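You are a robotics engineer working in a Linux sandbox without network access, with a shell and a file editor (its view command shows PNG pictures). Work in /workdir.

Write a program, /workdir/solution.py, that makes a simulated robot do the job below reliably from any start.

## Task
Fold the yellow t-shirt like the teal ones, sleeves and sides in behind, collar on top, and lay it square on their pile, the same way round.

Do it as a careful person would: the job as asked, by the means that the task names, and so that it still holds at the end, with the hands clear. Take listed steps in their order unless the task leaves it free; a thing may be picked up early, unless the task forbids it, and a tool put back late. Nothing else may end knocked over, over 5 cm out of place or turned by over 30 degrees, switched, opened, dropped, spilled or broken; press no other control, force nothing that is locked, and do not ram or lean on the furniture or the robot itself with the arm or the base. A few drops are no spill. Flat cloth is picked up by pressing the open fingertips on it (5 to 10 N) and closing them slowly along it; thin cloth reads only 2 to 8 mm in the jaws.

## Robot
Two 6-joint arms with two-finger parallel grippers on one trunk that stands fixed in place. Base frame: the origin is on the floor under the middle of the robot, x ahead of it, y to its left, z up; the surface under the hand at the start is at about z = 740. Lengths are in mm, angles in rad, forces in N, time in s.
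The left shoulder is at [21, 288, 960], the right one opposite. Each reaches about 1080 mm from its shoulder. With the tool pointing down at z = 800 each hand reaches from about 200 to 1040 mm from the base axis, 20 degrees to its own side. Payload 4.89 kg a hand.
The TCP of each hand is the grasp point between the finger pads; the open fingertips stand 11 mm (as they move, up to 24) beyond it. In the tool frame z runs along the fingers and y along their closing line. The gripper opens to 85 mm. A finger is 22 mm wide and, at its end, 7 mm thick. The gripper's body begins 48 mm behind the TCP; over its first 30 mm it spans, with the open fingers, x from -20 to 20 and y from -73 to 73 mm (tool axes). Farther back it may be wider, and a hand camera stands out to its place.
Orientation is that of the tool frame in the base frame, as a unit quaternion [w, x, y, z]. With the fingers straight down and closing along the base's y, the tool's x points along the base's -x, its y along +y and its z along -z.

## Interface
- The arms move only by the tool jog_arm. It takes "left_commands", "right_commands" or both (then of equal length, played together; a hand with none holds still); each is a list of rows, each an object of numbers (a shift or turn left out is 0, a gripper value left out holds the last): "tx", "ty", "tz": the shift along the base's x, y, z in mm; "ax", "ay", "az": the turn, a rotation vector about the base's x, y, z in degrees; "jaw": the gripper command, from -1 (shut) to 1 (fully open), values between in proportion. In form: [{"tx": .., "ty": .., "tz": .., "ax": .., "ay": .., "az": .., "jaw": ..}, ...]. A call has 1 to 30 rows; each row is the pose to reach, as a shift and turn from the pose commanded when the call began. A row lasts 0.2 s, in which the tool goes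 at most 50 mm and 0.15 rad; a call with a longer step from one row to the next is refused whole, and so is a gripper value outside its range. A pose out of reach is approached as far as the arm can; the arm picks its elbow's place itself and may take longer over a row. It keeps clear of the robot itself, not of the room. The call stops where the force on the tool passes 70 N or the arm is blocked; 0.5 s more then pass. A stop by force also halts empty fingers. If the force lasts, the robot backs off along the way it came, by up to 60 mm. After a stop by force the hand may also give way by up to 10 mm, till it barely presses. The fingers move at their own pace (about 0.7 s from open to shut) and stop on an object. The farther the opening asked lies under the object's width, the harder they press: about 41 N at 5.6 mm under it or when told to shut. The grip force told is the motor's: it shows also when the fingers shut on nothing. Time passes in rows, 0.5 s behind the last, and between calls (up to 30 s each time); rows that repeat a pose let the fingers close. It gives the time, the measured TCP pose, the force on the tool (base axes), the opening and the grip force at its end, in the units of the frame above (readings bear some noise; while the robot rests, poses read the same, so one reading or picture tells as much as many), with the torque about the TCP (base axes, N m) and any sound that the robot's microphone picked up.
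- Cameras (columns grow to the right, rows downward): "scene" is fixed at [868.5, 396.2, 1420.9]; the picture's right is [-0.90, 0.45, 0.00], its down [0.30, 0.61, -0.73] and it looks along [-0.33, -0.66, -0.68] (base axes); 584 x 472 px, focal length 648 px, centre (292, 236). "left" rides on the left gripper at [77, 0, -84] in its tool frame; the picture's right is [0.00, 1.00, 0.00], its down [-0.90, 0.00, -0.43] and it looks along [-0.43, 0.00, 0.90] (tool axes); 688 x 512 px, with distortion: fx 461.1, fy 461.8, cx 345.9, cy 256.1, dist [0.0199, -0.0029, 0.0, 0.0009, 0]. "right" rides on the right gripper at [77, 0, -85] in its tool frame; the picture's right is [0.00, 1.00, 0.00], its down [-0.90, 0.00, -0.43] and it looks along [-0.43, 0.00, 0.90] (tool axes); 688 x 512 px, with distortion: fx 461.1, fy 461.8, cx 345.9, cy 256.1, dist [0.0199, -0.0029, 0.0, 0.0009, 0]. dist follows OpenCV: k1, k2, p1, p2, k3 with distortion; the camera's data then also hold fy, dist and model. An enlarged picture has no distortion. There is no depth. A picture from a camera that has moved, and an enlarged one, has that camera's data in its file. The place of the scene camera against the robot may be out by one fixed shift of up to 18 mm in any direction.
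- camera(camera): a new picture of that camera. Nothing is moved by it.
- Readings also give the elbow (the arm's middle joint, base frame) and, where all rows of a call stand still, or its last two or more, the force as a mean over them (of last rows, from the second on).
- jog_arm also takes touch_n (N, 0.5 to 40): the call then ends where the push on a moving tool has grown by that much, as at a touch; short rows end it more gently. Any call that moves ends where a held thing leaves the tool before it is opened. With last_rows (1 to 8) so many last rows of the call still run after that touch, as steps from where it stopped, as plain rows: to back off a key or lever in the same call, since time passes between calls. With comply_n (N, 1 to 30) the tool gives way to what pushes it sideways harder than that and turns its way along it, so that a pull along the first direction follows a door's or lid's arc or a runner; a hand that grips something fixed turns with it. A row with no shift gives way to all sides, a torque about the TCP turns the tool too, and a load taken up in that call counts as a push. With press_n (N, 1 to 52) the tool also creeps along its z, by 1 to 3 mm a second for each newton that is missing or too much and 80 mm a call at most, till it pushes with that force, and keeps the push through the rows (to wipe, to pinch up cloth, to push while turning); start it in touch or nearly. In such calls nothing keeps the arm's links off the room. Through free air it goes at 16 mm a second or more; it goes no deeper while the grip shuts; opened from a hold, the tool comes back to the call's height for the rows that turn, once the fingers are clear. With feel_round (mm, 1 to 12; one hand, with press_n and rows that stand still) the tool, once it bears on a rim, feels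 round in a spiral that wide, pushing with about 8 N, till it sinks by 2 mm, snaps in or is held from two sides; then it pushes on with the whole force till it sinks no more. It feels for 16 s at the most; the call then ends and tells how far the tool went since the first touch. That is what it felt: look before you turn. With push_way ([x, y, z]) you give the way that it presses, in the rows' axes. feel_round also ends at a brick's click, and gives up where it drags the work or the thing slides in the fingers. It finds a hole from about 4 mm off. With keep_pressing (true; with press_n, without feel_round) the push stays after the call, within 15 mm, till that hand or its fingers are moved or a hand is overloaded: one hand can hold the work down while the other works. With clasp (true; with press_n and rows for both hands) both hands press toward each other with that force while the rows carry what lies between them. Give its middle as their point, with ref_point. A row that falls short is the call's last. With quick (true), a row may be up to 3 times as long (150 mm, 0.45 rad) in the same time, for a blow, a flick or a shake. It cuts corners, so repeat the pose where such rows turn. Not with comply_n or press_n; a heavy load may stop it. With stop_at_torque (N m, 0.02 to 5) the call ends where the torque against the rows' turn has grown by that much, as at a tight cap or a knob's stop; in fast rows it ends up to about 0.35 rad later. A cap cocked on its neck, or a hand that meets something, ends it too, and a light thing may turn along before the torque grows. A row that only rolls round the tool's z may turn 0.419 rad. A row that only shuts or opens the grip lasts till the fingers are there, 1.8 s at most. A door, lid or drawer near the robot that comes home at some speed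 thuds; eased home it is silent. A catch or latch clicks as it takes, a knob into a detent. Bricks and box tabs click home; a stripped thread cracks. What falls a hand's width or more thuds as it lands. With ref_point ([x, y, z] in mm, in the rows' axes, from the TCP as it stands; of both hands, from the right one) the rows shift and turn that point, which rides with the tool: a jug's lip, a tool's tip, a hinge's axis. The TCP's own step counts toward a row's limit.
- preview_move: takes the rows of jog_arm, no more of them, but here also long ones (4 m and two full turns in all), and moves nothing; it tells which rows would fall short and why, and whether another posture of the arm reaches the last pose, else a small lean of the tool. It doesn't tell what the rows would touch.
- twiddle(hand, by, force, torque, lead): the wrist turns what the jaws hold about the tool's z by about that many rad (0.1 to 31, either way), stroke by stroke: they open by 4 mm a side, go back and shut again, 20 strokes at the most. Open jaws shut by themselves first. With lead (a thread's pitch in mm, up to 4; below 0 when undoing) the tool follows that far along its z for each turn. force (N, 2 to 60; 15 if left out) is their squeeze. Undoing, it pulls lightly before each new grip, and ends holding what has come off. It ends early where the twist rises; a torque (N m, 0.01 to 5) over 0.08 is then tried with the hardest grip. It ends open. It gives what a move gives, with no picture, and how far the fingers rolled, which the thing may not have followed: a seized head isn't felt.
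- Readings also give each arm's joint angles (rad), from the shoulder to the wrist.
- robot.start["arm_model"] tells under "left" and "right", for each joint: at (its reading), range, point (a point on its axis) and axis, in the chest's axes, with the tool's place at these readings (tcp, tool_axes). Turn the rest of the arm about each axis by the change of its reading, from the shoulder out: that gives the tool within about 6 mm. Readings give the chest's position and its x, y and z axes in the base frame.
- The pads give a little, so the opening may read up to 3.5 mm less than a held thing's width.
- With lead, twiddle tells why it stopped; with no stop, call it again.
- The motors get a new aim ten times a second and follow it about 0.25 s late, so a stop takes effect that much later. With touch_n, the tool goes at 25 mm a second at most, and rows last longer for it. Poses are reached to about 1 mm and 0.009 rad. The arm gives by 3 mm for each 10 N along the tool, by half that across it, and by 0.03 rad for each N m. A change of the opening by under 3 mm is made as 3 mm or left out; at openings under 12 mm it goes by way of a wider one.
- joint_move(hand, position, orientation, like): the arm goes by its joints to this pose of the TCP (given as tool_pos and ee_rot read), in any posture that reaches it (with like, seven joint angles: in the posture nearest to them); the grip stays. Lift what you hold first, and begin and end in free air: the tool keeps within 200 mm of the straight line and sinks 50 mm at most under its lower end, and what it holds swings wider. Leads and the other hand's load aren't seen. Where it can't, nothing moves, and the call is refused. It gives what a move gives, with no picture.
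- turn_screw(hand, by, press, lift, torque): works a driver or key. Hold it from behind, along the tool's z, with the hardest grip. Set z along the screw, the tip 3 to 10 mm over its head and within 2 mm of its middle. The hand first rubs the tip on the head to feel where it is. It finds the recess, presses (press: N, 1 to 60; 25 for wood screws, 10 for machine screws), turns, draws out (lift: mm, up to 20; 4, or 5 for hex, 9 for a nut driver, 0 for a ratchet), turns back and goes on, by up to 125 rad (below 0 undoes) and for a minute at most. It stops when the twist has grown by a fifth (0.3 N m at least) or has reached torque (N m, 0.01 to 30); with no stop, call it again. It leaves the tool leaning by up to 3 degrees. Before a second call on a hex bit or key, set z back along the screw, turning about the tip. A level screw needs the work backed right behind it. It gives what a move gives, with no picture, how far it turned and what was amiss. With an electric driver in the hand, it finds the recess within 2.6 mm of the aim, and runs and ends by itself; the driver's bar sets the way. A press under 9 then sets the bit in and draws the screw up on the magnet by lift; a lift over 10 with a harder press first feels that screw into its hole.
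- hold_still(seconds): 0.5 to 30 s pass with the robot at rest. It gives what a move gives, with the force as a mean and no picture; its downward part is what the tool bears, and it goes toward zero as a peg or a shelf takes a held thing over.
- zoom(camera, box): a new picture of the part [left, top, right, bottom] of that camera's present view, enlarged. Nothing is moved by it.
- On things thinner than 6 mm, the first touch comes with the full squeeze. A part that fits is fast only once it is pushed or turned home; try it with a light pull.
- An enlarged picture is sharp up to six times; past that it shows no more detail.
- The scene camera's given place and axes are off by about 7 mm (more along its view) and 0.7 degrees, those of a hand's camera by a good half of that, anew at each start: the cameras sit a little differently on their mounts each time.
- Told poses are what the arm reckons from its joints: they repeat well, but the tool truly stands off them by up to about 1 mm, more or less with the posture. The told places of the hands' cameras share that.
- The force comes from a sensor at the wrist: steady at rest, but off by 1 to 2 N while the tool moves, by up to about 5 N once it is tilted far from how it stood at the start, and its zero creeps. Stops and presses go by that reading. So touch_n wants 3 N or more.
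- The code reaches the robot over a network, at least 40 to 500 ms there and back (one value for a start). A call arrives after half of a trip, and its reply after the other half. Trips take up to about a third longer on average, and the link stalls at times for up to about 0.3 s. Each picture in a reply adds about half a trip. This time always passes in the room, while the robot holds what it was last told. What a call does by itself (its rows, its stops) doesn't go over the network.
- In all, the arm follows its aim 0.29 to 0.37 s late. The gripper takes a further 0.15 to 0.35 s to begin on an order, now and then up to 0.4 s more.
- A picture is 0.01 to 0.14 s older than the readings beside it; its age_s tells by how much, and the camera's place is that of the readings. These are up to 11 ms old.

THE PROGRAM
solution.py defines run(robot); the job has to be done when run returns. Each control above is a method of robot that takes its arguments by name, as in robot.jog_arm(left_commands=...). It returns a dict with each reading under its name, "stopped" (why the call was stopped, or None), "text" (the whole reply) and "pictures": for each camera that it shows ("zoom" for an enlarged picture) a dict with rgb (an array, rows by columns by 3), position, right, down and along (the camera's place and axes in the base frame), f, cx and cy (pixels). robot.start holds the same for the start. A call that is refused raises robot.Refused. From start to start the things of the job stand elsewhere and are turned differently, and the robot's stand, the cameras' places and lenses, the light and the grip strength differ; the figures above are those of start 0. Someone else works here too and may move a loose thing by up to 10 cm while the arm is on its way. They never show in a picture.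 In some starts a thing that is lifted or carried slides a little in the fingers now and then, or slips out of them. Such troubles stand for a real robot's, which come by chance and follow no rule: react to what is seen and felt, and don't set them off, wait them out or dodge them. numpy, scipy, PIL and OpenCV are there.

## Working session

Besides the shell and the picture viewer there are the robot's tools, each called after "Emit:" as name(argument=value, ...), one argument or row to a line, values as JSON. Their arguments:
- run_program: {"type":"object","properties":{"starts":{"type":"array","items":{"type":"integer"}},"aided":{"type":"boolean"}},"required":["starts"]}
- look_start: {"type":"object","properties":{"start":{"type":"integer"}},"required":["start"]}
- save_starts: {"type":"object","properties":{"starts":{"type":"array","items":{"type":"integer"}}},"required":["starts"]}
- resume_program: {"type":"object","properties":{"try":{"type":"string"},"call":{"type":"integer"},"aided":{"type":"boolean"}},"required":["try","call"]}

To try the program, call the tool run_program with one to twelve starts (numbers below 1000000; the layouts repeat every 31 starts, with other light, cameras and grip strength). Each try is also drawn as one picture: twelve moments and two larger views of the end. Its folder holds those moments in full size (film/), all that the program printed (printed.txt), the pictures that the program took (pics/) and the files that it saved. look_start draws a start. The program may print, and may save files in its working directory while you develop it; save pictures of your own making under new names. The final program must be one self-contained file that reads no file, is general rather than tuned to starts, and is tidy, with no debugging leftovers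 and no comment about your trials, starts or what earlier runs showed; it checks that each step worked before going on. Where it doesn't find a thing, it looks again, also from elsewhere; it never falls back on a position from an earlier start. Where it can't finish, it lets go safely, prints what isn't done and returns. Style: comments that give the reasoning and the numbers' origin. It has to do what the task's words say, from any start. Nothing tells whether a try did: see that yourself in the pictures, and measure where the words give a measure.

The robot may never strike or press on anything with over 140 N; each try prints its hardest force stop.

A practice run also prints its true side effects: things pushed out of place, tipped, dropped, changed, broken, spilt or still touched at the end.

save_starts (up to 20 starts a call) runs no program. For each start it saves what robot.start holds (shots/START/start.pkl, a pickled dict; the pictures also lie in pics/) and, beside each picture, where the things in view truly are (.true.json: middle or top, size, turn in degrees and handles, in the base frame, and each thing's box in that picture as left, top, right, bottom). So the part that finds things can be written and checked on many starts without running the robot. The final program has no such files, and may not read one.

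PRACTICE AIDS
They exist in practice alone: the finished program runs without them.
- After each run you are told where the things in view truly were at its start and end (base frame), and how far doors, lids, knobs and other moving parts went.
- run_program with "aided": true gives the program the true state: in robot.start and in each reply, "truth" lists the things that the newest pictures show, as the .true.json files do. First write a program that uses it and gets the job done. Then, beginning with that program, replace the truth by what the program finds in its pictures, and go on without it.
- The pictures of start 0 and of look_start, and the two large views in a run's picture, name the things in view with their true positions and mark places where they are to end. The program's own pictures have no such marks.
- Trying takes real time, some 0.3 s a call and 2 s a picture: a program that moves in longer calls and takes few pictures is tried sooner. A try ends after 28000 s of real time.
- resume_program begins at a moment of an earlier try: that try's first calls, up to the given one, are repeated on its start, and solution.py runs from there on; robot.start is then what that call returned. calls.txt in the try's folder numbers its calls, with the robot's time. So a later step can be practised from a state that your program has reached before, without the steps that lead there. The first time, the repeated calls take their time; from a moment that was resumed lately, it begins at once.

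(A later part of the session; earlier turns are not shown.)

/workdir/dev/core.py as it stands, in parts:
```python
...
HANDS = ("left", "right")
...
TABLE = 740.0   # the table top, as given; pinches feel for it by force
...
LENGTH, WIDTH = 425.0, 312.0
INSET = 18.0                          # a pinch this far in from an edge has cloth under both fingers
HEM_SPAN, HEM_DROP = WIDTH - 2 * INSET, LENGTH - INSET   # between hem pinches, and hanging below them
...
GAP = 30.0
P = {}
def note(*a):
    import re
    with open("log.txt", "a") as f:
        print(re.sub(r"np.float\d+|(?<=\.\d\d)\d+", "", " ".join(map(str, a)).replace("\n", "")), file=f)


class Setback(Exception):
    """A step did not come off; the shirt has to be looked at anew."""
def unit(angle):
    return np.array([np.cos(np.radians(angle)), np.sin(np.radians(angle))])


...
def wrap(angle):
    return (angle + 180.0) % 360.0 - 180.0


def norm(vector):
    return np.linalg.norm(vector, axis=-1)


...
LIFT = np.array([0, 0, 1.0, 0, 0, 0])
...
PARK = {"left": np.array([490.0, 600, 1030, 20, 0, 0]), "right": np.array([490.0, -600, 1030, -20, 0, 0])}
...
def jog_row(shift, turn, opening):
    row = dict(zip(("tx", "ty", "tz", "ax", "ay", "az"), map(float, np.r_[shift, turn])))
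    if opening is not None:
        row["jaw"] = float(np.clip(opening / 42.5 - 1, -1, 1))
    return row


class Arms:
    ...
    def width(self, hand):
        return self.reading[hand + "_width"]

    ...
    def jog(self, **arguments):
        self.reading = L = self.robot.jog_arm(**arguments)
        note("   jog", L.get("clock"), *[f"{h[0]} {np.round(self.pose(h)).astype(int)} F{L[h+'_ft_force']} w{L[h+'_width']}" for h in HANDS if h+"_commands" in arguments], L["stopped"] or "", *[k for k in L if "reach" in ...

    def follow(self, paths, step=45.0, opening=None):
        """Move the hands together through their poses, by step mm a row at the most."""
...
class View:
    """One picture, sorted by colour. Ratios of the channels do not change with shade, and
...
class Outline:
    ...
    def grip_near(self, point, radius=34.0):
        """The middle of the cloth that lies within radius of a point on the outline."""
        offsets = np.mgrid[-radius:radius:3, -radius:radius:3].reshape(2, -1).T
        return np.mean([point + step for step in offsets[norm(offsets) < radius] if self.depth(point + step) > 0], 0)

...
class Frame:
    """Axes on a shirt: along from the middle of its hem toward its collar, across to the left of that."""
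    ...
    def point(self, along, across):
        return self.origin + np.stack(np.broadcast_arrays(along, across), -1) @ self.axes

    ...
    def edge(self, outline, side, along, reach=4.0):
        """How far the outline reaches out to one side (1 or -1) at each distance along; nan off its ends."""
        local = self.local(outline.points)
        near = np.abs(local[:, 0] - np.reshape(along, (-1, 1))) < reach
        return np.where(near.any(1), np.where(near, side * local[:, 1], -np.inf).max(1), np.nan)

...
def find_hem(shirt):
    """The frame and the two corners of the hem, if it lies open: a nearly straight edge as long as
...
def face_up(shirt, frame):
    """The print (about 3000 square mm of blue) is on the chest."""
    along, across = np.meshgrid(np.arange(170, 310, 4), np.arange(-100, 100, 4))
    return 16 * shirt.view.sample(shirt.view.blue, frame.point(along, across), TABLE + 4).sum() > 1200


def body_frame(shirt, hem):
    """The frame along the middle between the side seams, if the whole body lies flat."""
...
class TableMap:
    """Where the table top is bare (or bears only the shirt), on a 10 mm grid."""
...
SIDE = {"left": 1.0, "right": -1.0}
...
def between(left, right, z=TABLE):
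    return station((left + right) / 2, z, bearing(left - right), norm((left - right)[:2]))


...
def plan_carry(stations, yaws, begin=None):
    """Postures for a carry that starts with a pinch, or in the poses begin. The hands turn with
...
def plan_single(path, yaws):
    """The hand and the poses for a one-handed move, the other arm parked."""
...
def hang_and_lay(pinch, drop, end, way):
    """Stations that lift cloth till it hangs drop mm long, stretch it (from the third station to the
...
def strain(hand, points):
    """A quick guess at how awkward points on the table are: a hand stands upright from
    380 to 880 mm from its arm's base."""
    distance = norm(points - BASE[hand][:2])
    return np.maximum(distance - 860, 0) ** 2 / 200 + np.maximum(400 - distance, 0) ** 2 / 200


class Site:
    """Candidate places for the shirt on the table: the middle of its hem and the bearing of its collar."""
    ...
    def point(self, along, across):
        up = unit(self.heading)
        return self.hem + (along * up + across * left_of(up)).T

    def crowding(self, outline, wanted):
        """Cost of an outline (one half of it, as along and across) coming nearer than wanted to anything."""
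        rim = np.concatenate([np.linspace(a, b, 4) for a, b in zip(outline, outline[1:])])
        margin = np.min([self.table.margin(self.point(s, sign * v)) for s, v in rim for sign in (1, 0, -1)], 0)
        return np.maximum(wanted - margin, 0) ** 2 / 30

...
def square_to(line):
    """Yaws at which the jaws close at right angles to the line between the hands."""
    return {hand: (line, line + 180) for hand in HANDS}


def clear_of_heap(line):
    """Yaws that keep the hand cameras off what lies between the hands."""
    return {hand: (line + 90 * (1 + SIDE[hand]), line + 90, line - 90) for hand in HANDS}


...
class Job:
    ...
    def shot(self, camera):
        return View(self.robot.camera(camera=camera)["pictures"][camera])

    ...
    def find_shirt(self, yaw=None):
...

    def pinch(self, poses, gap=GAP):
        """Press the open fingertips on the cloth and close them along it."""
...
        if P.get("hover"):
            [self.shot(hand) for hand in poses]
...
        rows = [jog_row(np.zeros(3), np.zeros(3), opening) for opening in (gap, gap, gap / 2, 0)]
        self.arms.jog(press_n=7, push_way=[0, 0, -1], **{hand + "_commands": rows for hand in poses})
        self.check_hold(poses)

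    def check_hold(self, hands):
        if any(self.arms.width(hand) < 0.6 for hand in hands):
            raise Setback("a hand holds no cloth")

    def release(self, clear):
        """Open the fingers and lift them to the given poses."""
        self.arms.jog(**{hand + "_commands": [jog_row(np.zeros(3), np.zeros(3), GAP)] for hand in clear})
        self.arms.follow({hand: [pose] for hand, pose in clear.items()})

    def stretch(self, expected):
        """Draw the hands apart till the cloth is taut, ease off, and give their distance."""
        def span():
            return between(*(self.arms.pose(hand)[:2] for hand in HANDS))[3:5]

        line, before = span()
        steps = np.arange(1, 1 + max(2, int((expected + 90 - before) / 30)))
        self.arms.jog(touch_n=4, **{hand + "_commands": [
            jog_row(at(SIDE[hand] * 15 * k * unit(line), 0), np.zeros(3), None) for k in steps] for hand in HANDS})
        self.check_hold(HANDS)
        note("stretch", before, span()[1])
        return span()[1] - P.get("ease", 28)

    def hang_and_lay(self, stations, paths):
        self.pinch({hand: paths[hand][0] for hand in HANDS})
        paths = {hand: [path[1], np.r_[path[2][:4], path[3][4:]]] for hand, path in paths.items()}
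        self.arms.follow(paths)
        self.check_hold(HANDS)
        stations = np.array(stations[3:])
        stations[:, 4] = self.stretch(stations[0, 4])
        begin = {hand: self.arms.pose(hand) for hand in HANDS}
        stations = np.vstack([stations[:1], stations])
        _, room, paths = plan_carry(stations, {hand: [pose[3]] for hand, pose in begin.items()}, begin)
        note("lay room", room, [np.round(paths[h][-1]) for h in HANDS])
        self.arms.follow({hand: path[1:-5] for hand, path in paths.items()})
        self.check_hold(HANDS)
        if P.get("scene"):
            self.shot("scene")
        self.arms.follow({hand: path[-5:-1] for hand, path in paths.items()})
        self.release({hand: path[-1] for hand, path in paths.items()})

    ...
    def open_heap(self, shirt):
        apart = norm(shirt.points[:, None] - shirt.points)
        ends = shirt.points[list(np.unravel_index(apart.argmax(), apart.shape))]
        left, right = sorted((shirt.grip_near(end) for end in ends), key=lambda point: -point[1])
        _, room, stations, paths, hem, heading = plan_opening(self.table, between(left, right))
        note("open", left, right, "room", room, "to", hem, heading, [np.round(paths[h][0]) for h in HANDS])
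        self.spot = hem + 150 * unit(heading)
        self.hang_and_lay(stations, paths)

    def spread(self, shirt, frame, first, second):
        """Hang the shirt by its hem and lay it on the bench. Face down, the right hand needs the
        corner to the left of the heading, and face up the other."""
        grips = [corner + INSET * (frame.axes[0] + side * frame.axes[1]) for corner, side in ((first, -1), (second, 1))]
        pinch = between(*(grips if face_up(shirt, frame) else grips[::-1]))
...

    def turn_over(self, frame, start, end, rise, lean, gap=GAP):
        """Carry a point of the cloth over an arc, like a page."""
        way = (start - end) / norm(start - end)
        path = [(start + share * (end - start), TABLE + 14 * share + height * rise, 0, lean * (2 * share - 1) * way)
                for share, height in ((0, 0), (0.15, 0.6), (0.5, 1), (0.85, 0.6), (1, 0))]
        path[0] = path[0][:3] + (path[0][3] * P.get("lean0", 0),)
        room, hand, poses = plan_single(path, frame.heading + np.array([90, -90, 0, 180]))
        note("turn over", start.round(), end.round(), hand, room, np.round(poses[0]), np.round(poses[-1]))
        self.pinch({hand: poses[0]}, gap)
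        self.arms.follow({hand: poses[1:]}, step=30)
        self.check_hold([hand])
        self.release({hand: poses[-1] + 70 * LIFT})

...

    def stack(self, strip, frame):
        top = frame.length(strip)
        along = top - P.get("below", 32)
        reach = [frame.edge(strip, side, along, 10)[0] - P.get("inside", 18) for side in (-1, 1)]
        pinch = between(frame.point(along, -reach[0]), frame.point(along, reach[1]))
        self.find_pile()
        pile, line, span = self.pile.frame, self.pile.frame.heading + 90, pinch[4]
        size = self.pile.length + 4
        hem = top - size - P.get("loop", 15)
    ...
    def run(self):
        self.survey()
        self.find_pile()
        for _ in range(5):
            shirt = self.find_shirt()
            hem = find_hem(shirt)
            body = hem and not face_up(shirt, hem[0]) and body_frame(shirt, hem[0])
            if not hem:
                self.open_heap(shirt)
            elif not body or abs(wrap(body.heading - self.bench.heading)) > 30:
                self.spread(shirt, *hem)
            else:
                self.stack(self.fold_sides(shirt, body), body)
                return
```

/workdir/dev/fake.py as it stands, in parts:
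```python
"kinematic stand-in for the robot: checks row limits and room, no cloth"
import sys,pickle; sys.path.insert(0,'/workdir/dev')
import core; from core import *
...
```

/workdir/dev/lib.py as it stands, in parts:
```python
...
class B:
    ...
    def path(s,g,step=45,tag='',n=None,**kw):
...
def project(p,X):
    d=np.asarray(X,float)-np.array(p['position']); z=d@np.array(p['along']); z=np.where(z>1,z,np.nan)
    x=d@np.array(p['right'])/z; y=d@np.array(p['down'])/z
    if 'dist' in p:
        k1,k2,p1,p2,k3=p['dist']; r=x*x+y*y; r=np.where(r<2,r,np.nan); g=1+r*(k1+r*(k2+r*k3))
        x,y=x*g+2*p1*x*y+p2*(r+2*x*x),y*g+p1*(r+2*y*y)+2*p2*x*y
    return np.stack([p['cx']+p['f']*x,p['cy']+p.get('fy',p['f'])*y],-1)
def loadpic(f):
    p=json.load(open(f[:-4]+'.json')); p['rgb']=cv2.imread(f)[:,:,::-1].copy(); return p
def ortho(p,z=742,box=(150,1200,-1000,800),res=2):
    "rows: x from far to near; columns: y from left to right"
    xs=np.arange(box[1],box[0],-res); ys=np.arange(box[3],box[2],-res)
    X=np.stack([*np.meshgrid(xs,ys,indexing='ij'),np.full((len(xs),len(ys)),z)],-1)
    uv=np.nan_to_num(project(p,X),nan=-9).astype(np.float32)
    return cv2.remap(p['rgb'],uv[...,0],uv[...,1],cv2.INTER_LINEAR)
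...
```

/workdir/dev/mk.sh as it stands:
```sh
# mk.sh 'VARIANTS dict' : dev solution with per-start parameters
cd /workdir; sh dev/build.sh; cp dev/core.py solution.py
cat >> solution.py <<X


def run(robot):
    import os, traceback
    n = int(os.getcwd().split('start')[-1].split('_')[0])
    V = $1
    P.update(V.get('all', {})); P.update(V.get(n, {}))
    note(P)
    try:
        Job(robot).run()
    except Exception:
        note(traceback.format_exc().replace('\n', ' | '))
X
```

View /tmp/a.png

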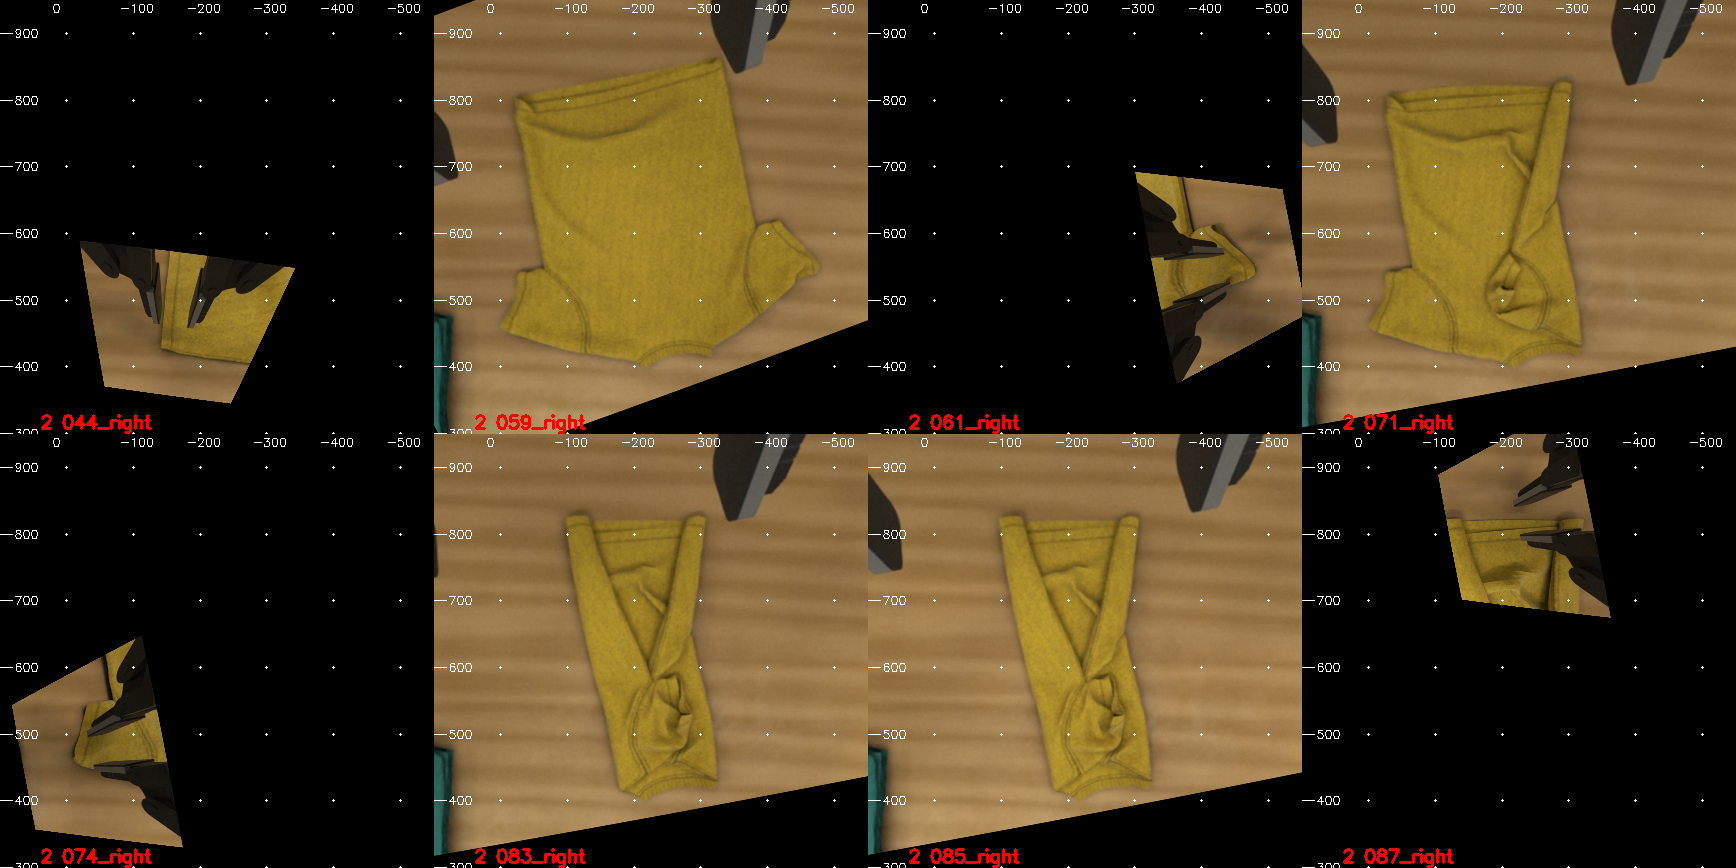

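View /tmp/b.png

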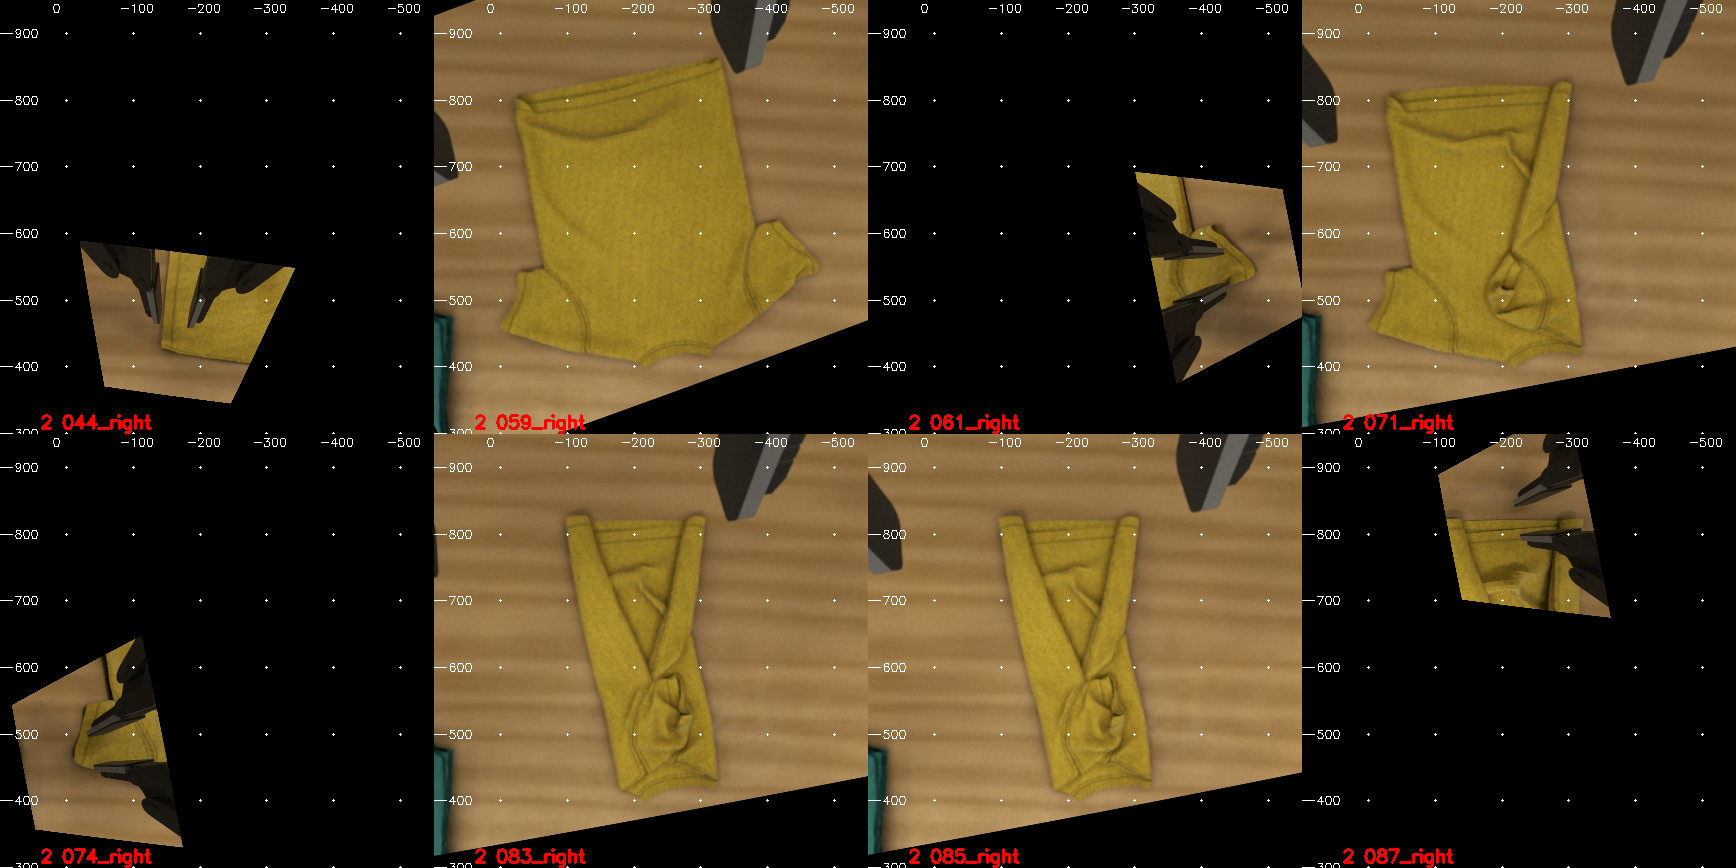

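```bash
cd /workdir; cat > /tmp/t.py <<'E'
import sys,glob,re; sys.path.insert(0,'/workdir/dev')
from lib import *
ims=[]
for n,(x,y,yaw) in {0:(869,-188,23),16:(797,-58,34),1:(755,-219,-141),2:(819,-203,-142)}.items():
    fs=sorted(glob.glob(f'/workdir/runs/012_start{n}/pics/*right.png')); 
    f=[f for f in fs if 17<=int(f.split('/')[-1][:3])<=26]
    for g in (f[-2],f[-1]):
        p=loadpic(g); box=(x-70,x+70,y-70,y+70); im=ortho(p,744,box,0.35)[:400,:400].copy()
        a=np.radians(yaw); u=np.array([np.cos(a),np.sin(a)]); v=np.array([-u[1],u[0]])
        for s in (1,-1):
            q=np.array([[x,y]+i*11*u+s*j*v for i,j in ((1,15),(1,22),(-1,22),(-1,15))]); cv2.polylines(im,[np.round(np.c_[box[3]-q[:,1],box[1]-q[:,0]]/0.35).astype(np.int32)],True,(255,0,0))
        cv2.putText(im,f'{n} '+g[-13:],(5,15),0,0.5,(0,0,255)); ims.append(im)
cv2.imwrite('/tmp/a.png',np.vstack([np.hstack(ims[:4]),np.hstack(ims[4:])])[:,:,::-1])
E
python /tmp/t.py
```

```text
Traceback (most recent call last):
  File "/tmp/t.py", line 7, in <module>
    for g in (f[-2],f[-1]):
              ~^^^^
IndexError: list index out of range
```

View /tmp/a.png

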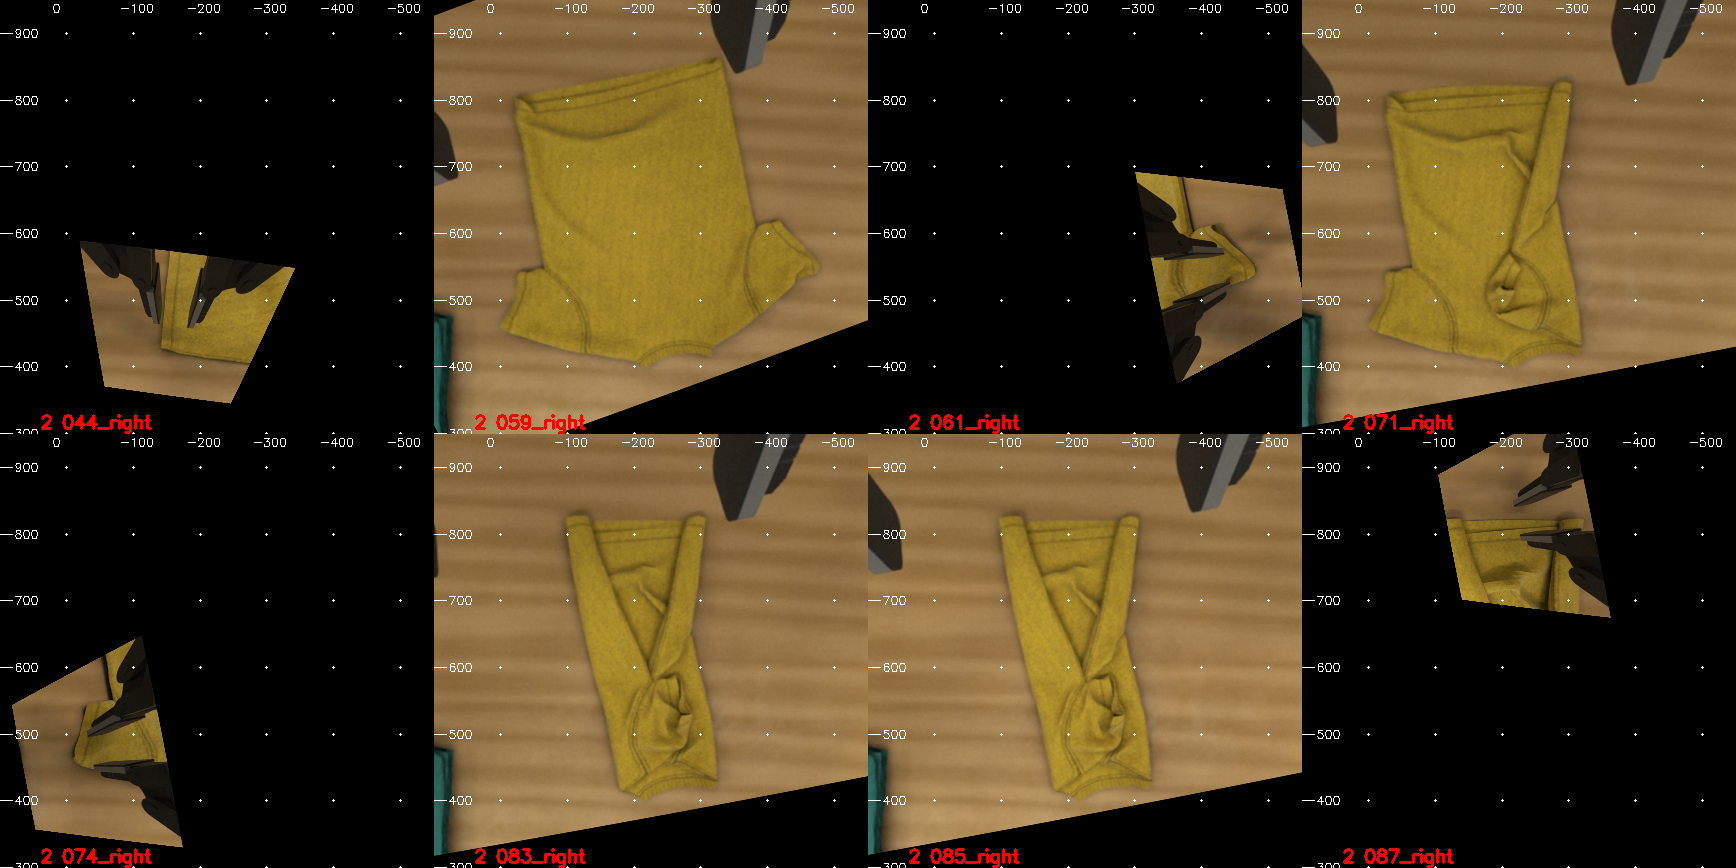

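```bash
cd /workdir; cat > /tmp/t.py <<'E'
import sys,glob,re; sys.path.insert(0,'/workdir/dev')
from lib import *
ims=[]
for n,(x,y,yaw) in {0:(869,-188,23),16:(797,-58,34),1:(755,-219,-141),2:(819,-203,-142)}.items():
    fs=sorted(glob.glob(f'/workdir/runs/012_start{n}/pics/*right.png')); 
    k=[i for i,f in enumerate(fs) if loadpic(f)['position'][2]<950][0]
    for g in (fs[k-1],fs[k]):
        p=loadpic(g); box=(x-70,x+70,y-70,y+70); im=ortho(p,744,box,0.35)[:400,:400].copy()
        a=np.radians(yaw); u=np.array([np.cos(a),np.sin(a)]); v=np.array([-u[1],u[0]])
        for s in (1,-1):
            q=np.array([[x,y]+i*11*u+s*j*v for i,j in ((1,15),(1,22),(-1,22),(-1,15))]); cv2.polylines(im,[np.round(np.c_[box[3]-q[:,1],box[1]-q[:,0]]/0.35).astype(np.int32)],True,(255,0,0))
        cv2.putText(im,f'{n} '+g[-13:],(5,15),0,0.5,(0,0,255)); ims.append(im)
cv2.imwrite('/tmp/a.png',np.vstack([np.hstack(ims[:4]),np.hstack(ims[4:])])[:,:,::-1])
E
python /tmp/t.py && echo ok
```

```text
ok
```

View /tmp/a.png

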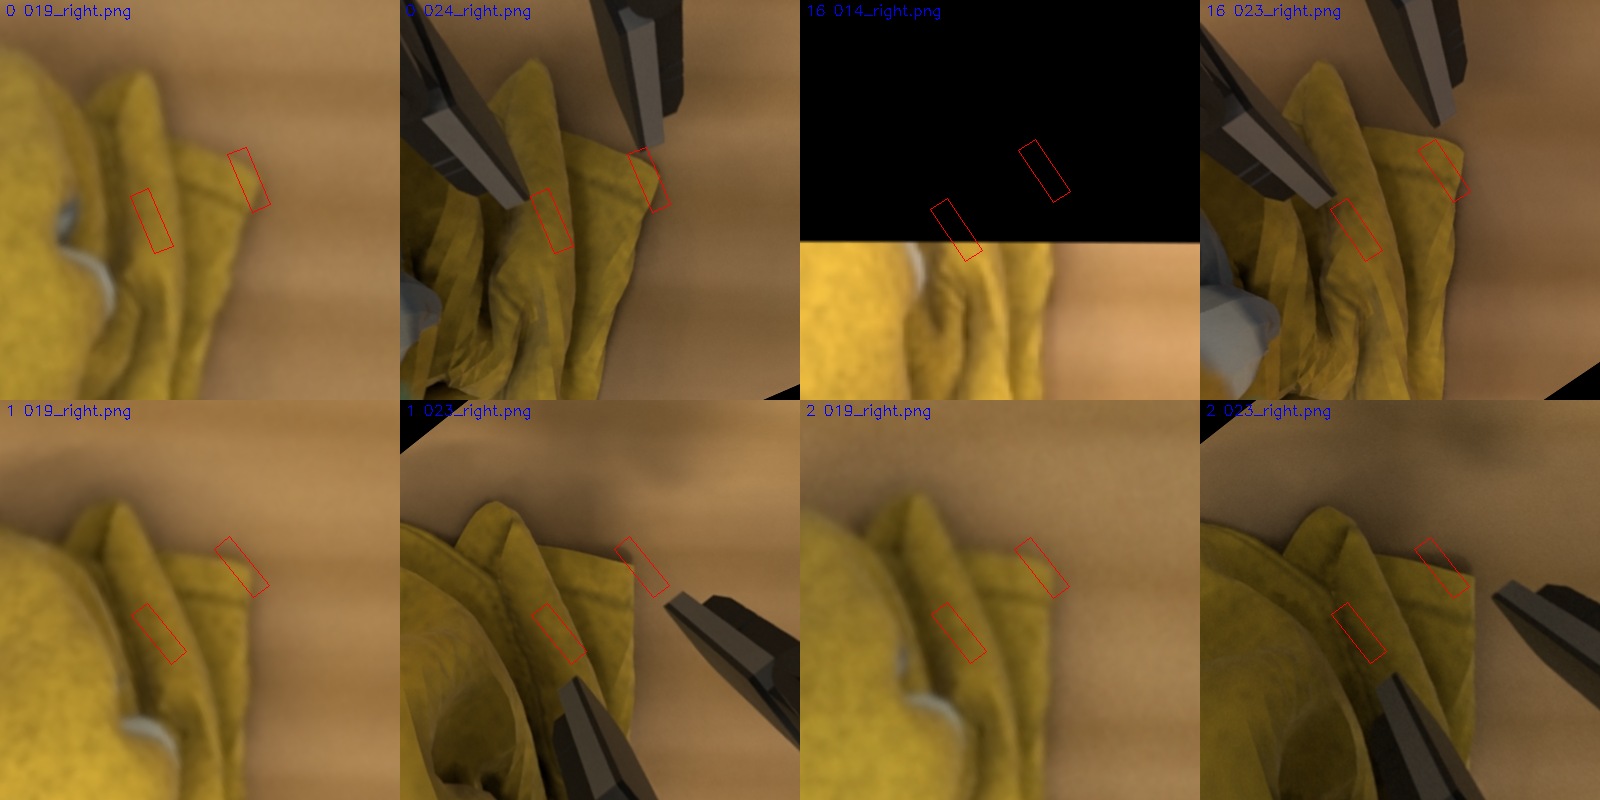

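```bash
cd /workdir; cat > dev/two.py <<'E'
import sys; sys.path.insert(0,'/workdir/dev')
from core import *; from data import *
import core; core.note=lambda *a:None
def side_cost(F,side):
    best=(1e9,-99)
    for swap in (0,1):
        st=[]
        for sh,z in ((0,0),(0.5,60),(1,14)):
            a=F.point(20,side*(140-sh*80)); b=F.point(320,side*(220-sh*230))
            st.append(between(*((a,b) if swap else (b,a)),TABLE+z))
        if abs(st[0][3]-90)>135: continue
        for s in st[1:]: s[3]=st[0][3]+wrap(s[3]-st[0][3])
        y={h:F.heading+np.array([0,180,90,-90]) for h in HANDS}
        best=min(best,plan_carry(st,y)[:2])
    return best
for n in [0,1,5,8,12,13,19,22,23,28,2,9,3]:
    T=TableMap([View(p) for p in D(n)['survey']])
    site = Site(T, np.arange(130, 251, 10))
    cost = site.crowding([(0, 0), (0, 160), (250, 165), (270, 225), (370, 240), (LENGTH + 15, 90), (LENGTH + 15, 0)], 40)
    for hand in HANDS:
        cost += strain(hand, site.point(INSET, -SIDE[hand] * HEM_SPAN / 2))
        cost += strain(hand, site.point(LENGTH - 30, -SIDE[hand] * 75))
    for sd in (1,-1):
        a,b=site.point(20,140*sd),site.point(320,220*sd)
        cost+=np.minimum(strain('left',a)+strain('right',b),strain('left',b)+strain('right',a))
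    R=[]
    for g,hem,hd in site.best(cost,8):
        F=Frame(hem,hd); c=[side_cost(F,s) for s in (1,-1)]
        R.append((round(g+c[0][0]+c[1][0]),round(g),hem.tolist(),hd,round(c[0][1]),round(c[1][1])))
    print(n,sorted(R)[:2],flush=True)
E
cp dev/core.py /tmp/core_bak.py; (cd /tmp; python /workdir/dev/two.py > /tmp/two.txt 2>&1 &) ; sleep 5
python - <<'E'
s=open('/workdir/src/e_job.py').read()
old=s[s.index("    def pinch(self"):s.index("    def check_hold")]
new='''    def pinch(self, poses, gap=GAP, press=None):
        """Press the open fingertips on the cloth and close them along it."""
        self.arms.travel({**PARK, **{hand: pose + 45 * LIFT for hand, pose in poses.items()}}, opening=gap)
        if P.get("hover"):
            [self.shot(hand) for hand in poses]
        self.arms.follow({hand: [pose + 7 * LIFT] for hand, pose in poses.items()}, step=25)
        rows = [jog_row(np.zeros(3), np.zeros(3), gap * k) for k in P.get("rows", (1, 1, 0.5, 0))]
        self.arms.jog(press_n=press or P.get("press", 7), push_way=[0, 0, -1], **{hand + "_commands": rows for hand in poses})
        if any(self.arms.width(hand) < 1.3 for hand in poses):
            self.release({hand: pose + 45 * LIFT for hand, pose in poses.items()})
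            raise Setback("a pinch took too little cloth")

'''
s=s.replace(old,new)
s=s.replace('''    def hang_and_lay(self, stations, paths):
        self.pinch({hand: paths[hand][0] for hand in HANDS})''','''    def hang_and_lay(self, stations, paths, gap=GAP):
        self.pinch({hand: paths[hand][0] for hand in HANDS}, gap)''')
s=s.replace("shirt.grip_near(end) for end in ends",'shirt.grip_near(end, P.get("radius", 34)) for end in ends')
s=s.replace('''150 * unit(heading)
        self.hang_and_lay(stations, paths)''','''150 * unit(heading)
        try:
            self.hang_and_lay(stations, paths, P.get("hgap", GAP))
        except Setback:
            self.spot = shirt.centre
            P.update(P.get("retry", dict(radius=26, hgap=45, press=10)))
            raise''').replace('P.get("ease", 28)','P.get("ease", 32)')
old=s[s.index("    def turn_over("):s.index("    def stack(")]
new='''    def turn_over(self, frame, start, end, rise, lean, gap=GAP, across=False):
        """Carry a point of the cloth over an arc, like a page."""
        way = (start - end) / norm(start - end)
        path = [(start + share * (end - start), TABLE + 14 * share + height * rise, 0, lean * (2 * share - 1) * way)
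                for share, height in ((0, 0), (0.15, 0.6), (0.5, 1), (0.85, 0.6), (1, 0))]
        path[0] = path[0][:3] + (path[0][3] * P.get("lean0", 0),)
        room, hand, poses = plan_single(path, frame.heading + 90 * across + np.array([90, -90, 0, 180]))
        note("turn over", frame.local(start).round(), frame.local(end).round(), hand, room, np.round(poses[0]), np.round(poses[-1]))
        self.pinch({hand: poses[0]}, gap)
        self.arms.follow({hand: poses[1:]}, step=30)
        self.check_hold([hand])
        self.release({hand: poses[-1] + 70 * LIFT})

    def sleeve_grip(self, shirt, frame, side):
        along = np.arange(*P.get("sleeve", (280, 361)), 5)
        reach = frame.edge(shirt, side, along)
        k = np.nanargmax(ndimage.uniform_filter1d(reach, 7))
        return shirt.grip_near(frame.point(along[k], side * reach[k]), 34)

    def fold_sides(self, shirt, frame):
        half = self.pile.width / 2 + P.get("half", 4)
        flat = {side: frame.local(self.sleeve_grip(shirt, frame, side)) for side in (1, -1)}
        if P.get("hemfirst"):
            for side in (1, -1):
                across = frame.edge(shirt, side, 30)[0] - 16
                self.turn_over(frame, frame.point(20, side * across), frame.point(20, side * (2 * half - across + P.get("hallow", 18))),
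                               0.72 * (across - half), P.get("hlean", 30), P.get("gap", GAP))
            shirt = self.find_shirt(frame.heading + 180)
        for side in (1, -1):
            along, across = flat[side]
            end = frame.point(along, side * (2 * half - abs(across) + P.get("allow", 40)))
            self.turn_over(frame, self.sleeve_grip(shirt, frame, side), end, P.get("rise", 0.65) * (abs(across) - half),
                           P.get("lean", 45), P.get("gap", GAP), P.get("across", False))
        for attempt in range(3):
            shirt = self.find_shirt(frame.heading + 180)
            along = np.arange(15, LENGTH - 30, 20)
            edges = {side: frame.edge(shirt, side, along) for side in (1, -1)}
            note("edges", edges[1].round(), edges[-1].round())
            proud = [side for side in edges if np.nanmax(edges[side][:4]) > half + 5]
            if not proud or attempt == 2:
                return shirt
            local = frame.local(shirt.points)
            for side in proud:
                fold = np.nanmax(edges[side][:4])
                hem = np.median(local[(local[:, 0] < 90) & (np.abs(side * local[:, 1] - fold + 25) < 8), 0])
                across = min(2 * fold - WIDTH / 2 + 24, fold - 13)
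                travel = 2 * (fold - half + 2)
                try:
                    self.turn_over(frame, frame.point(hem + 22, side * across), frame.point(22, side * (across - travel)),
                                   0.25 * travel, 0, P.get("gap", GAP))
                except Setback as why:
                    note(why)

'''
s=s.replace(old,new)
old=s[s.index("        for _ in range(5):"):]
new='''        for _ in range(6):
            shirt = self.find_shirt()
            hem = find_hem(shirt)
            body = hem and not face_up(shirt, hem[0]) and body_frame(shirt, hem[0])
            try:
                if not hem:
                    self.open_heap(shirt)
                elif not body or abs(wrap(body.heading - self.bench.heading)) > 30:
                    self.spread(shirt, *hem)
                else:
                    self.stack(self.fold_sides(shirt, body), body)
                    return
            except Setback as why:
                note("SETBACK", why)
                if "too little" not in str(why) or body:
                    return
'''
s=s.replace(old,new)
open('/workdir/src/e_job.py','w').write(s)
s=open('/workdir/src/d_plan.py').read()
s=s.replace('''    return {hand: (line + 90 * (1 + SIDE[hand]), line + 90, line - 90) for hand in HANDS}''','''    if P.get("perp"):
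        return square_to(line)
    return {hand: (line + 90 * (1 + SIDE[hand]), line + 90, line - 90) for hand in HANDS}''')
open('/workdir/src/d_plan.py','w').write(s)
E
cat > /tmp/V <<'E'
{'all':dict(scene=1,hover=1),
0:dict(perp=1),
1:dict(perp=1,radius=26,hemfirst=1),
2:dict(radius=24,lean=0,allow=30,sideways=1),
3:dict(press=10,rows=(1,1,.6,.6,.6,.3,.3,0),hemfirst=1,trail=45),
4:dict(hgap=50,across=1,allow=45,below=22,trail=30),
7:dict(perp=1,hgap=45,press=10,gap=20,sgap=20),
8:dict(radius=24,press=10,sideways=1,inside=10,lean0=1,pinchlean=32,trail=45,hemfirst=1),
9:dict(perp=1,press=10,sleeve=(255,300),hemfirst=1,lean=0,hlean=0,allow=30,below=22),
16:dict(radius=24,hgap=20,press=10,sleeve=(255,300),trail=45),
17:dict(perp=1,radius=22,hgap=24,rise=0.4,sideways=1,inside=10)}
E
sh dev/mk.sh "$(cat /tmp/V)"; cd /tmp; python /workdir/dev/dry.py "[8]" "dict(hemfirst=1,perp=1)" 2>&1 | grep -E "LOW|worst|rror"
```

```text
8 worst 8 robot s 174 cpu 23
```

Emit:
run_program(
  starts=[0,1,2,3,4,7,8,9,16,17],
  aided=true,
)

```text
start 0: the program ran to its end; ended at 55 s after 26 calls; force stops 0; side effects: gift tee is still touched; picture: runs/013_start0/film.png
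truly, at the start (base frame, mm): yellow t-shirt middle [828.0, -100.0, 772.0], its own corners (two of the hem, then the upper outer ends) [[907.0, -106.0, 741.0], [834.0, -104.0, 741.0], [792.0, 5.0, 741.0], [871.0, -184.0, 741.0]], the middle of its top edge [748.0, -66.0, 745.0], 21% lying open; folded teal t-shirt middle [634.0, 206.0, 771.0], turned -97.0 degrees; folded teal t-shirt middle [640.0, 200.0, 750.0], turned -99.0 degrees
truly, at the end (base frame, mm): yellow t-shirt middle [595.0, -87.0, 851.0], its own corners (two of the hem, then the upper outer ends) [[743.0, 19.0, 742.0], [436.0, 13.0, 750.0], [371.0, -102.0, 944.0], [799.0, -115.0, 911.0]], the middle of its top edge [581.0, -115.0, 817.0], 37% lying open; folded teal t-shirt middle [634.0, 206.0, 771.0], turned -97.0 degrees

start 1: the program ran to its end; ended at 98 s after 39 calls; force stops 0; side effects: gift tee is still touched; picture: runs/013_start1/film.png
truly, at the start (base frame, mm): yellow t-shirt middle [687.0, -143.0, 772.0], its own corners (two of the hem, then the upper outer ends) [[765.0, -130.0, 741.0], [694.0, -146.0, 741.0], [627.0, -51.0, 741.0], [750.0, -213.0, 741.0]], the middle of its top edge [601.0, -130.0, 745.0], 20% lying open; folded teal t-shirt middle [458.0, 144.0, 771.0], turned -74.0 degrees; folded teal t-shirt middle [465.0, 150.0, 750.0], turned -75.0 degrees
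truly, at the end (base frame, mm): yellow t-shirt middle [669.0, -109.0, 949.0], its own corners (two of the hem, then the upper outer ends) [[643.0, -103.0, 1190.0], [588.0, -53.0, 947.0], [668.0, -104.0, 741.0], [765.0, -157.0, 895.0]], the middle of its top edge [750.0, -37.0, 811.0], 14% lying open

start 2: the program ran to its end; ended at 58 s after 26 calls; force stops 0; side effects: gift tee is still touched; picture: runs/013_start2/film.png
truly, at the start (base frame, mm): yellow t-shirt middle [746.0, -135.0, 772.0], its own corners (two of the hem, then the upper outer ends) [[824.0, -122.0, 741.0], [753.0, -138.0, 741.0], [687.0, -41.0, 741.0], [808.0, -206.0, 741.0]], the middle of its top edge [660.0, -120.0, 745.0], 20% lying open; folded teal t-shirt middle [383.0, 160.0, 771.0], turned -89.0 degrees; folded teal t-shirt middle [390.0, 161.0, 750.0], turned -90.0 degrees
truly, at the end (base frame, mm): yellow t-shirt middle [555.0, -146.0, 883.0], its own corners (two of the hem, then the upper outer ends) [[705.0, -101.0, 742.0], [415.0, -56.0, 742.0], [324.0, -109.0, 979.0], [779.0, -205.0, 955.0]], the middle of its top edge [547.0, -149.0, 879.0], 29% lying open

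start 3: the program ran to its end; ended at 60 s after 26 calls; force stops 0; side effects: gift tee is still touched; picture: runs/013_start3/film.png
truly, at the start (base frame, mm): yellow t-shirt middle [767.0, -94.0, 772.0], its own corners (two of the hem, then the upper outer ends) [[846.0, -89.0, 741.0], [774.0, -98.0, 741.0], [717.0, 4.0, 741.0], [823.0, -170.0, 741.0]], the middle of its top edge [683.0, -72.0, 745.0], 20% lying open; folded teal t-shirt middle [532.0, 175.0, 771.0], turned -88.0 degrees; folded teal t-shirt middle [541.0, 178.0, 750.0], turned -89.0 degrees
truly, at the end (base frame, mm): yellow t-shirt middle [507.0, -140.0, 780.0], its own corners (two of the hem, then the upper outer ends) [[700.0, -87.0, 743.0], [423.0, -19.0, 742.0], [331.0, -157.0, 930.0], [701.0, -193.0, 741.0]], the middle of its top edge [448.0, -160.0, 742.0], 38% lying open; folded teal t-shirt middle [532.0, 175.0, 771.0], turned -88.0 degrees; folded teal t-shirt middle [541.0, 178.0, 750.0], turned -89.0 degrees

start 4: the program ran to its end; ended at 248 s after 108 calls; force stops 0; side effects: none; picture: runs/013_start4/film.png
truly, at the start (base frame, mm): yellow t-shirt middle [758.0, -8.0, 772.0], its own corners (two of the hem, then the upper outer ends) [[836.0, 7.0, 741.0], [765.0, -10.0, 741.0], [696.0, 84.0, 741.0], [823.0, -77.0, 741.0]], the middle of its top edge [672.0, 4.0, 745.0], 20% lying open; folded teal t-shirt middle [399.0, 236.0, 750.0], turned -100.0 degrees
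truly, at the end (base frame, mm): yellow t-shirt middle [607.0, -161.0, 748.0], its own corners (two of the hem, then the upper outer ends) [[808.0, -4.0, 751.0], [812.0, -195.0, 762.0], [543.0, -245.0, 754.0], [523.0, -106.0, 754.0]], the middle of its top edge [411.0, -180.0, 742.0], 58% lying open

start 7: the program ran to its end; ended at 224 s after 92 calls; force stops 0; side effects: none; picture: runs/013_start7/film.png
truly, at the start (base frame, mm): yellow t-shirt middle [739.0, 98.0, 772.0], its own corners (two of the hem, then the upper outer ends) [[814.0, 73.0, 741.0], [744.0, 93.0, 741.0], [730.0, 208.0, 741.0], [761.0, 7.0, 741.0]], the middle of its top edge [669.0, 151.0, 745.0], 21% lying open; folded teal t-shirt middle [477.0, 267.0, 771.0], turned -81.0 degrees; folded teal t-shirt middle [485.0, 275.0, 750.0], turned -82.0 degrees
truly, at the end (base frame, mm): yellow t-shirt middle [585.0, -143.0, 749.0], its own corners (two of the hem, then the upper outer ends) [[784.0, -117.0, 750.0], [773.0, -156.0, 764.0], [478.0, -169.0, 748.0], [492.0, -101.0, 761.0]], the middle of its top edge [390.0, -154.0, 744.0], 58% lying open; folded teal t-shirt middle [477.0, 267.0, 771.0], turned -81.0 degrees; folded teal t-shirt middle [485.0, 275.0, 750.0], turned -82.0 degrees

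start 8: the program ran to its end; ended at 54 s after 26 calls; force stops 0; side effects: gift tee is still touched; picture: runs/013_start8/film.png
truly, at the start (base frame, mm): yellow t-shirt middle [676.0, -106.0, 772.0], its own corners (two of the hem, then the upper outer ends) [[750.0, -78.0, 741.0], [683.0, -107.0, 741.0], [600.0, -26.0, 741.0], [751.0, -163.0, 741.0]], the middle of its top edge [589.0, -109.0, 745.0], 20% lying open; folded teal t-shirt middle [429.0, 145.0, 771.0], turned -123.0 degrees; folded teal t-shirt middle [433.0, 146.0, 750.0], turned -124.0 degrees
truly, at the end (base frame, mm): yellow t-shirt middle [533.0, -157.0, 897.0], its own corners (two of the hem, then the upper outer ends) [[679.0, -125.0, 742.0], [387.0, -81.0, 741.0], [305.0, -114.0, 1000.0], [767.0, -228.0, 957.0]], the middle of its top edge [530.0, -168.0, 896.0], 26% lying open; folded teal t-shirt middle [429.0, 145.0, 771.0], turned -123.0 degrees

start 9: the program ran to its end; ended at 58 s after 26 calls; force stops 0; side effects: gift tee is still touched; picture: runs/013_start9/film.png
truly, at the start (base frame, mm): yellow t-shirt middle [761.0, -54.0, 772.0], its own corners (two of the hem, then the upper outer ends) [[840.0, -67.0, 741.0], [767.0, -59.0, 741.0], [733.0, 52.0, 741.0], [799.0, -141.0, 741.0]], the middle of its top edge [684.0, -15.0, 745.0], 21% lying open; folded teal t-shirt middle [482.0, 176.0, 771.0], turned -63.0 degrees; folded teal t-shirt middle [487.0, 175.0, 750.0], turned -64.0 degrees
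truly, at the end (base frame, mm): yellow t-shirt middle [515.0, -88.0, 871.0], its own corners (two of the hem, then the upper outer ends) [[647.0, 5.0, 745.0], [346.0, -2.0, 746.0], [282.0, -92.0, 969.0], [763.0, -109.0, 943.0]], the middle of its top edge [515.0, -114.0, 861.0], 33% lying open; folded teal t-shirt middle [482.0, 176.0, 771.0], turned -63.0 degrees; folded teal t-shirt middle [487.0, 175.0, 750.0], turned -64.0 degrees

start 16: the program ran to its end; ended at 222 s after 95 calls; force stops 0; side effects: none; picture: runs/013_start16/film.png
truly, at the start (base frame, mm): yellow t-shirt middle [739.0, 19.0, 772.0], its own corners (two of the hem, then the upper outer ends) [[818.0, 27.0, 741.0], [746.0, 16.0, 741.0], [686.0, 115.0, 741.0], [798.0, -56.0, 741.0]], the middle of its top edge [655.0, 38.0, 745.0], 20% lying open; folded teal t-shirt middle [331.0, 213.0, 771.0], turned -89.0 degrees; folded teal t-shirt middle [339.0, 214.0, 750.0], turned -90.0 degrees
truly, at the end (base frame, mm): yellow t-shirt middle [642.0, -127.0, 745.0], its own corners (two of the hem, then the upper outer ends) [[847.0, 3.0, 751.0], [835.0, -275.0, 746.0], [556.0, -292.0, 747.0], [571.0, 42.0, 749.0]], the middle of its top edge [446.0, -115.0, 742.0], 86% lying open

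start 17: the program ran to its end; ended at 257 s after 111 calls; force stops 0; side effects: none; picture: runs/013_start17/film.png
truly, at the start (base frame, mm): yellow t-shirt middle [713.0, 105.0, 772.0], its own corners (two of the hem, then the upper outer ends) [[792.0, 113.0, 741.0], [720.0, 101.0, 741.0], [659.0, 201.0, 741.0], [772.0, 30.0, 741.0]], the middle of its top edge [629.0, 123.0, 745.0], 21% lying open; folded teal t-shirt middle [423.0, 209.0, 771.0], turned -89.0 degrees; folded teal t-shirt middle [431.0, 210.0, 750.0], turned -90.0 degrees
truly, at the end (base frame, mm): yellow t-shirt middle [439.0, 193.0, 787.0], its own corners (two of the hem, then the upper outer ends) [[557.0, 214.0, 750.0], [502.0, 53.0, 751.0], [455.0, 143.0, 799.0], [366.0, 340.0, 744.0]], the middle of its top edge [496.0, 223.0, 806.0], 34% lying open; folded teal t-shirt middle [423.0, 209.0, 771.0], turned -89.0 degrees; folded teal t-shirt middle [431.0, 210.0, 750.0], turned -90.0 degrees
```

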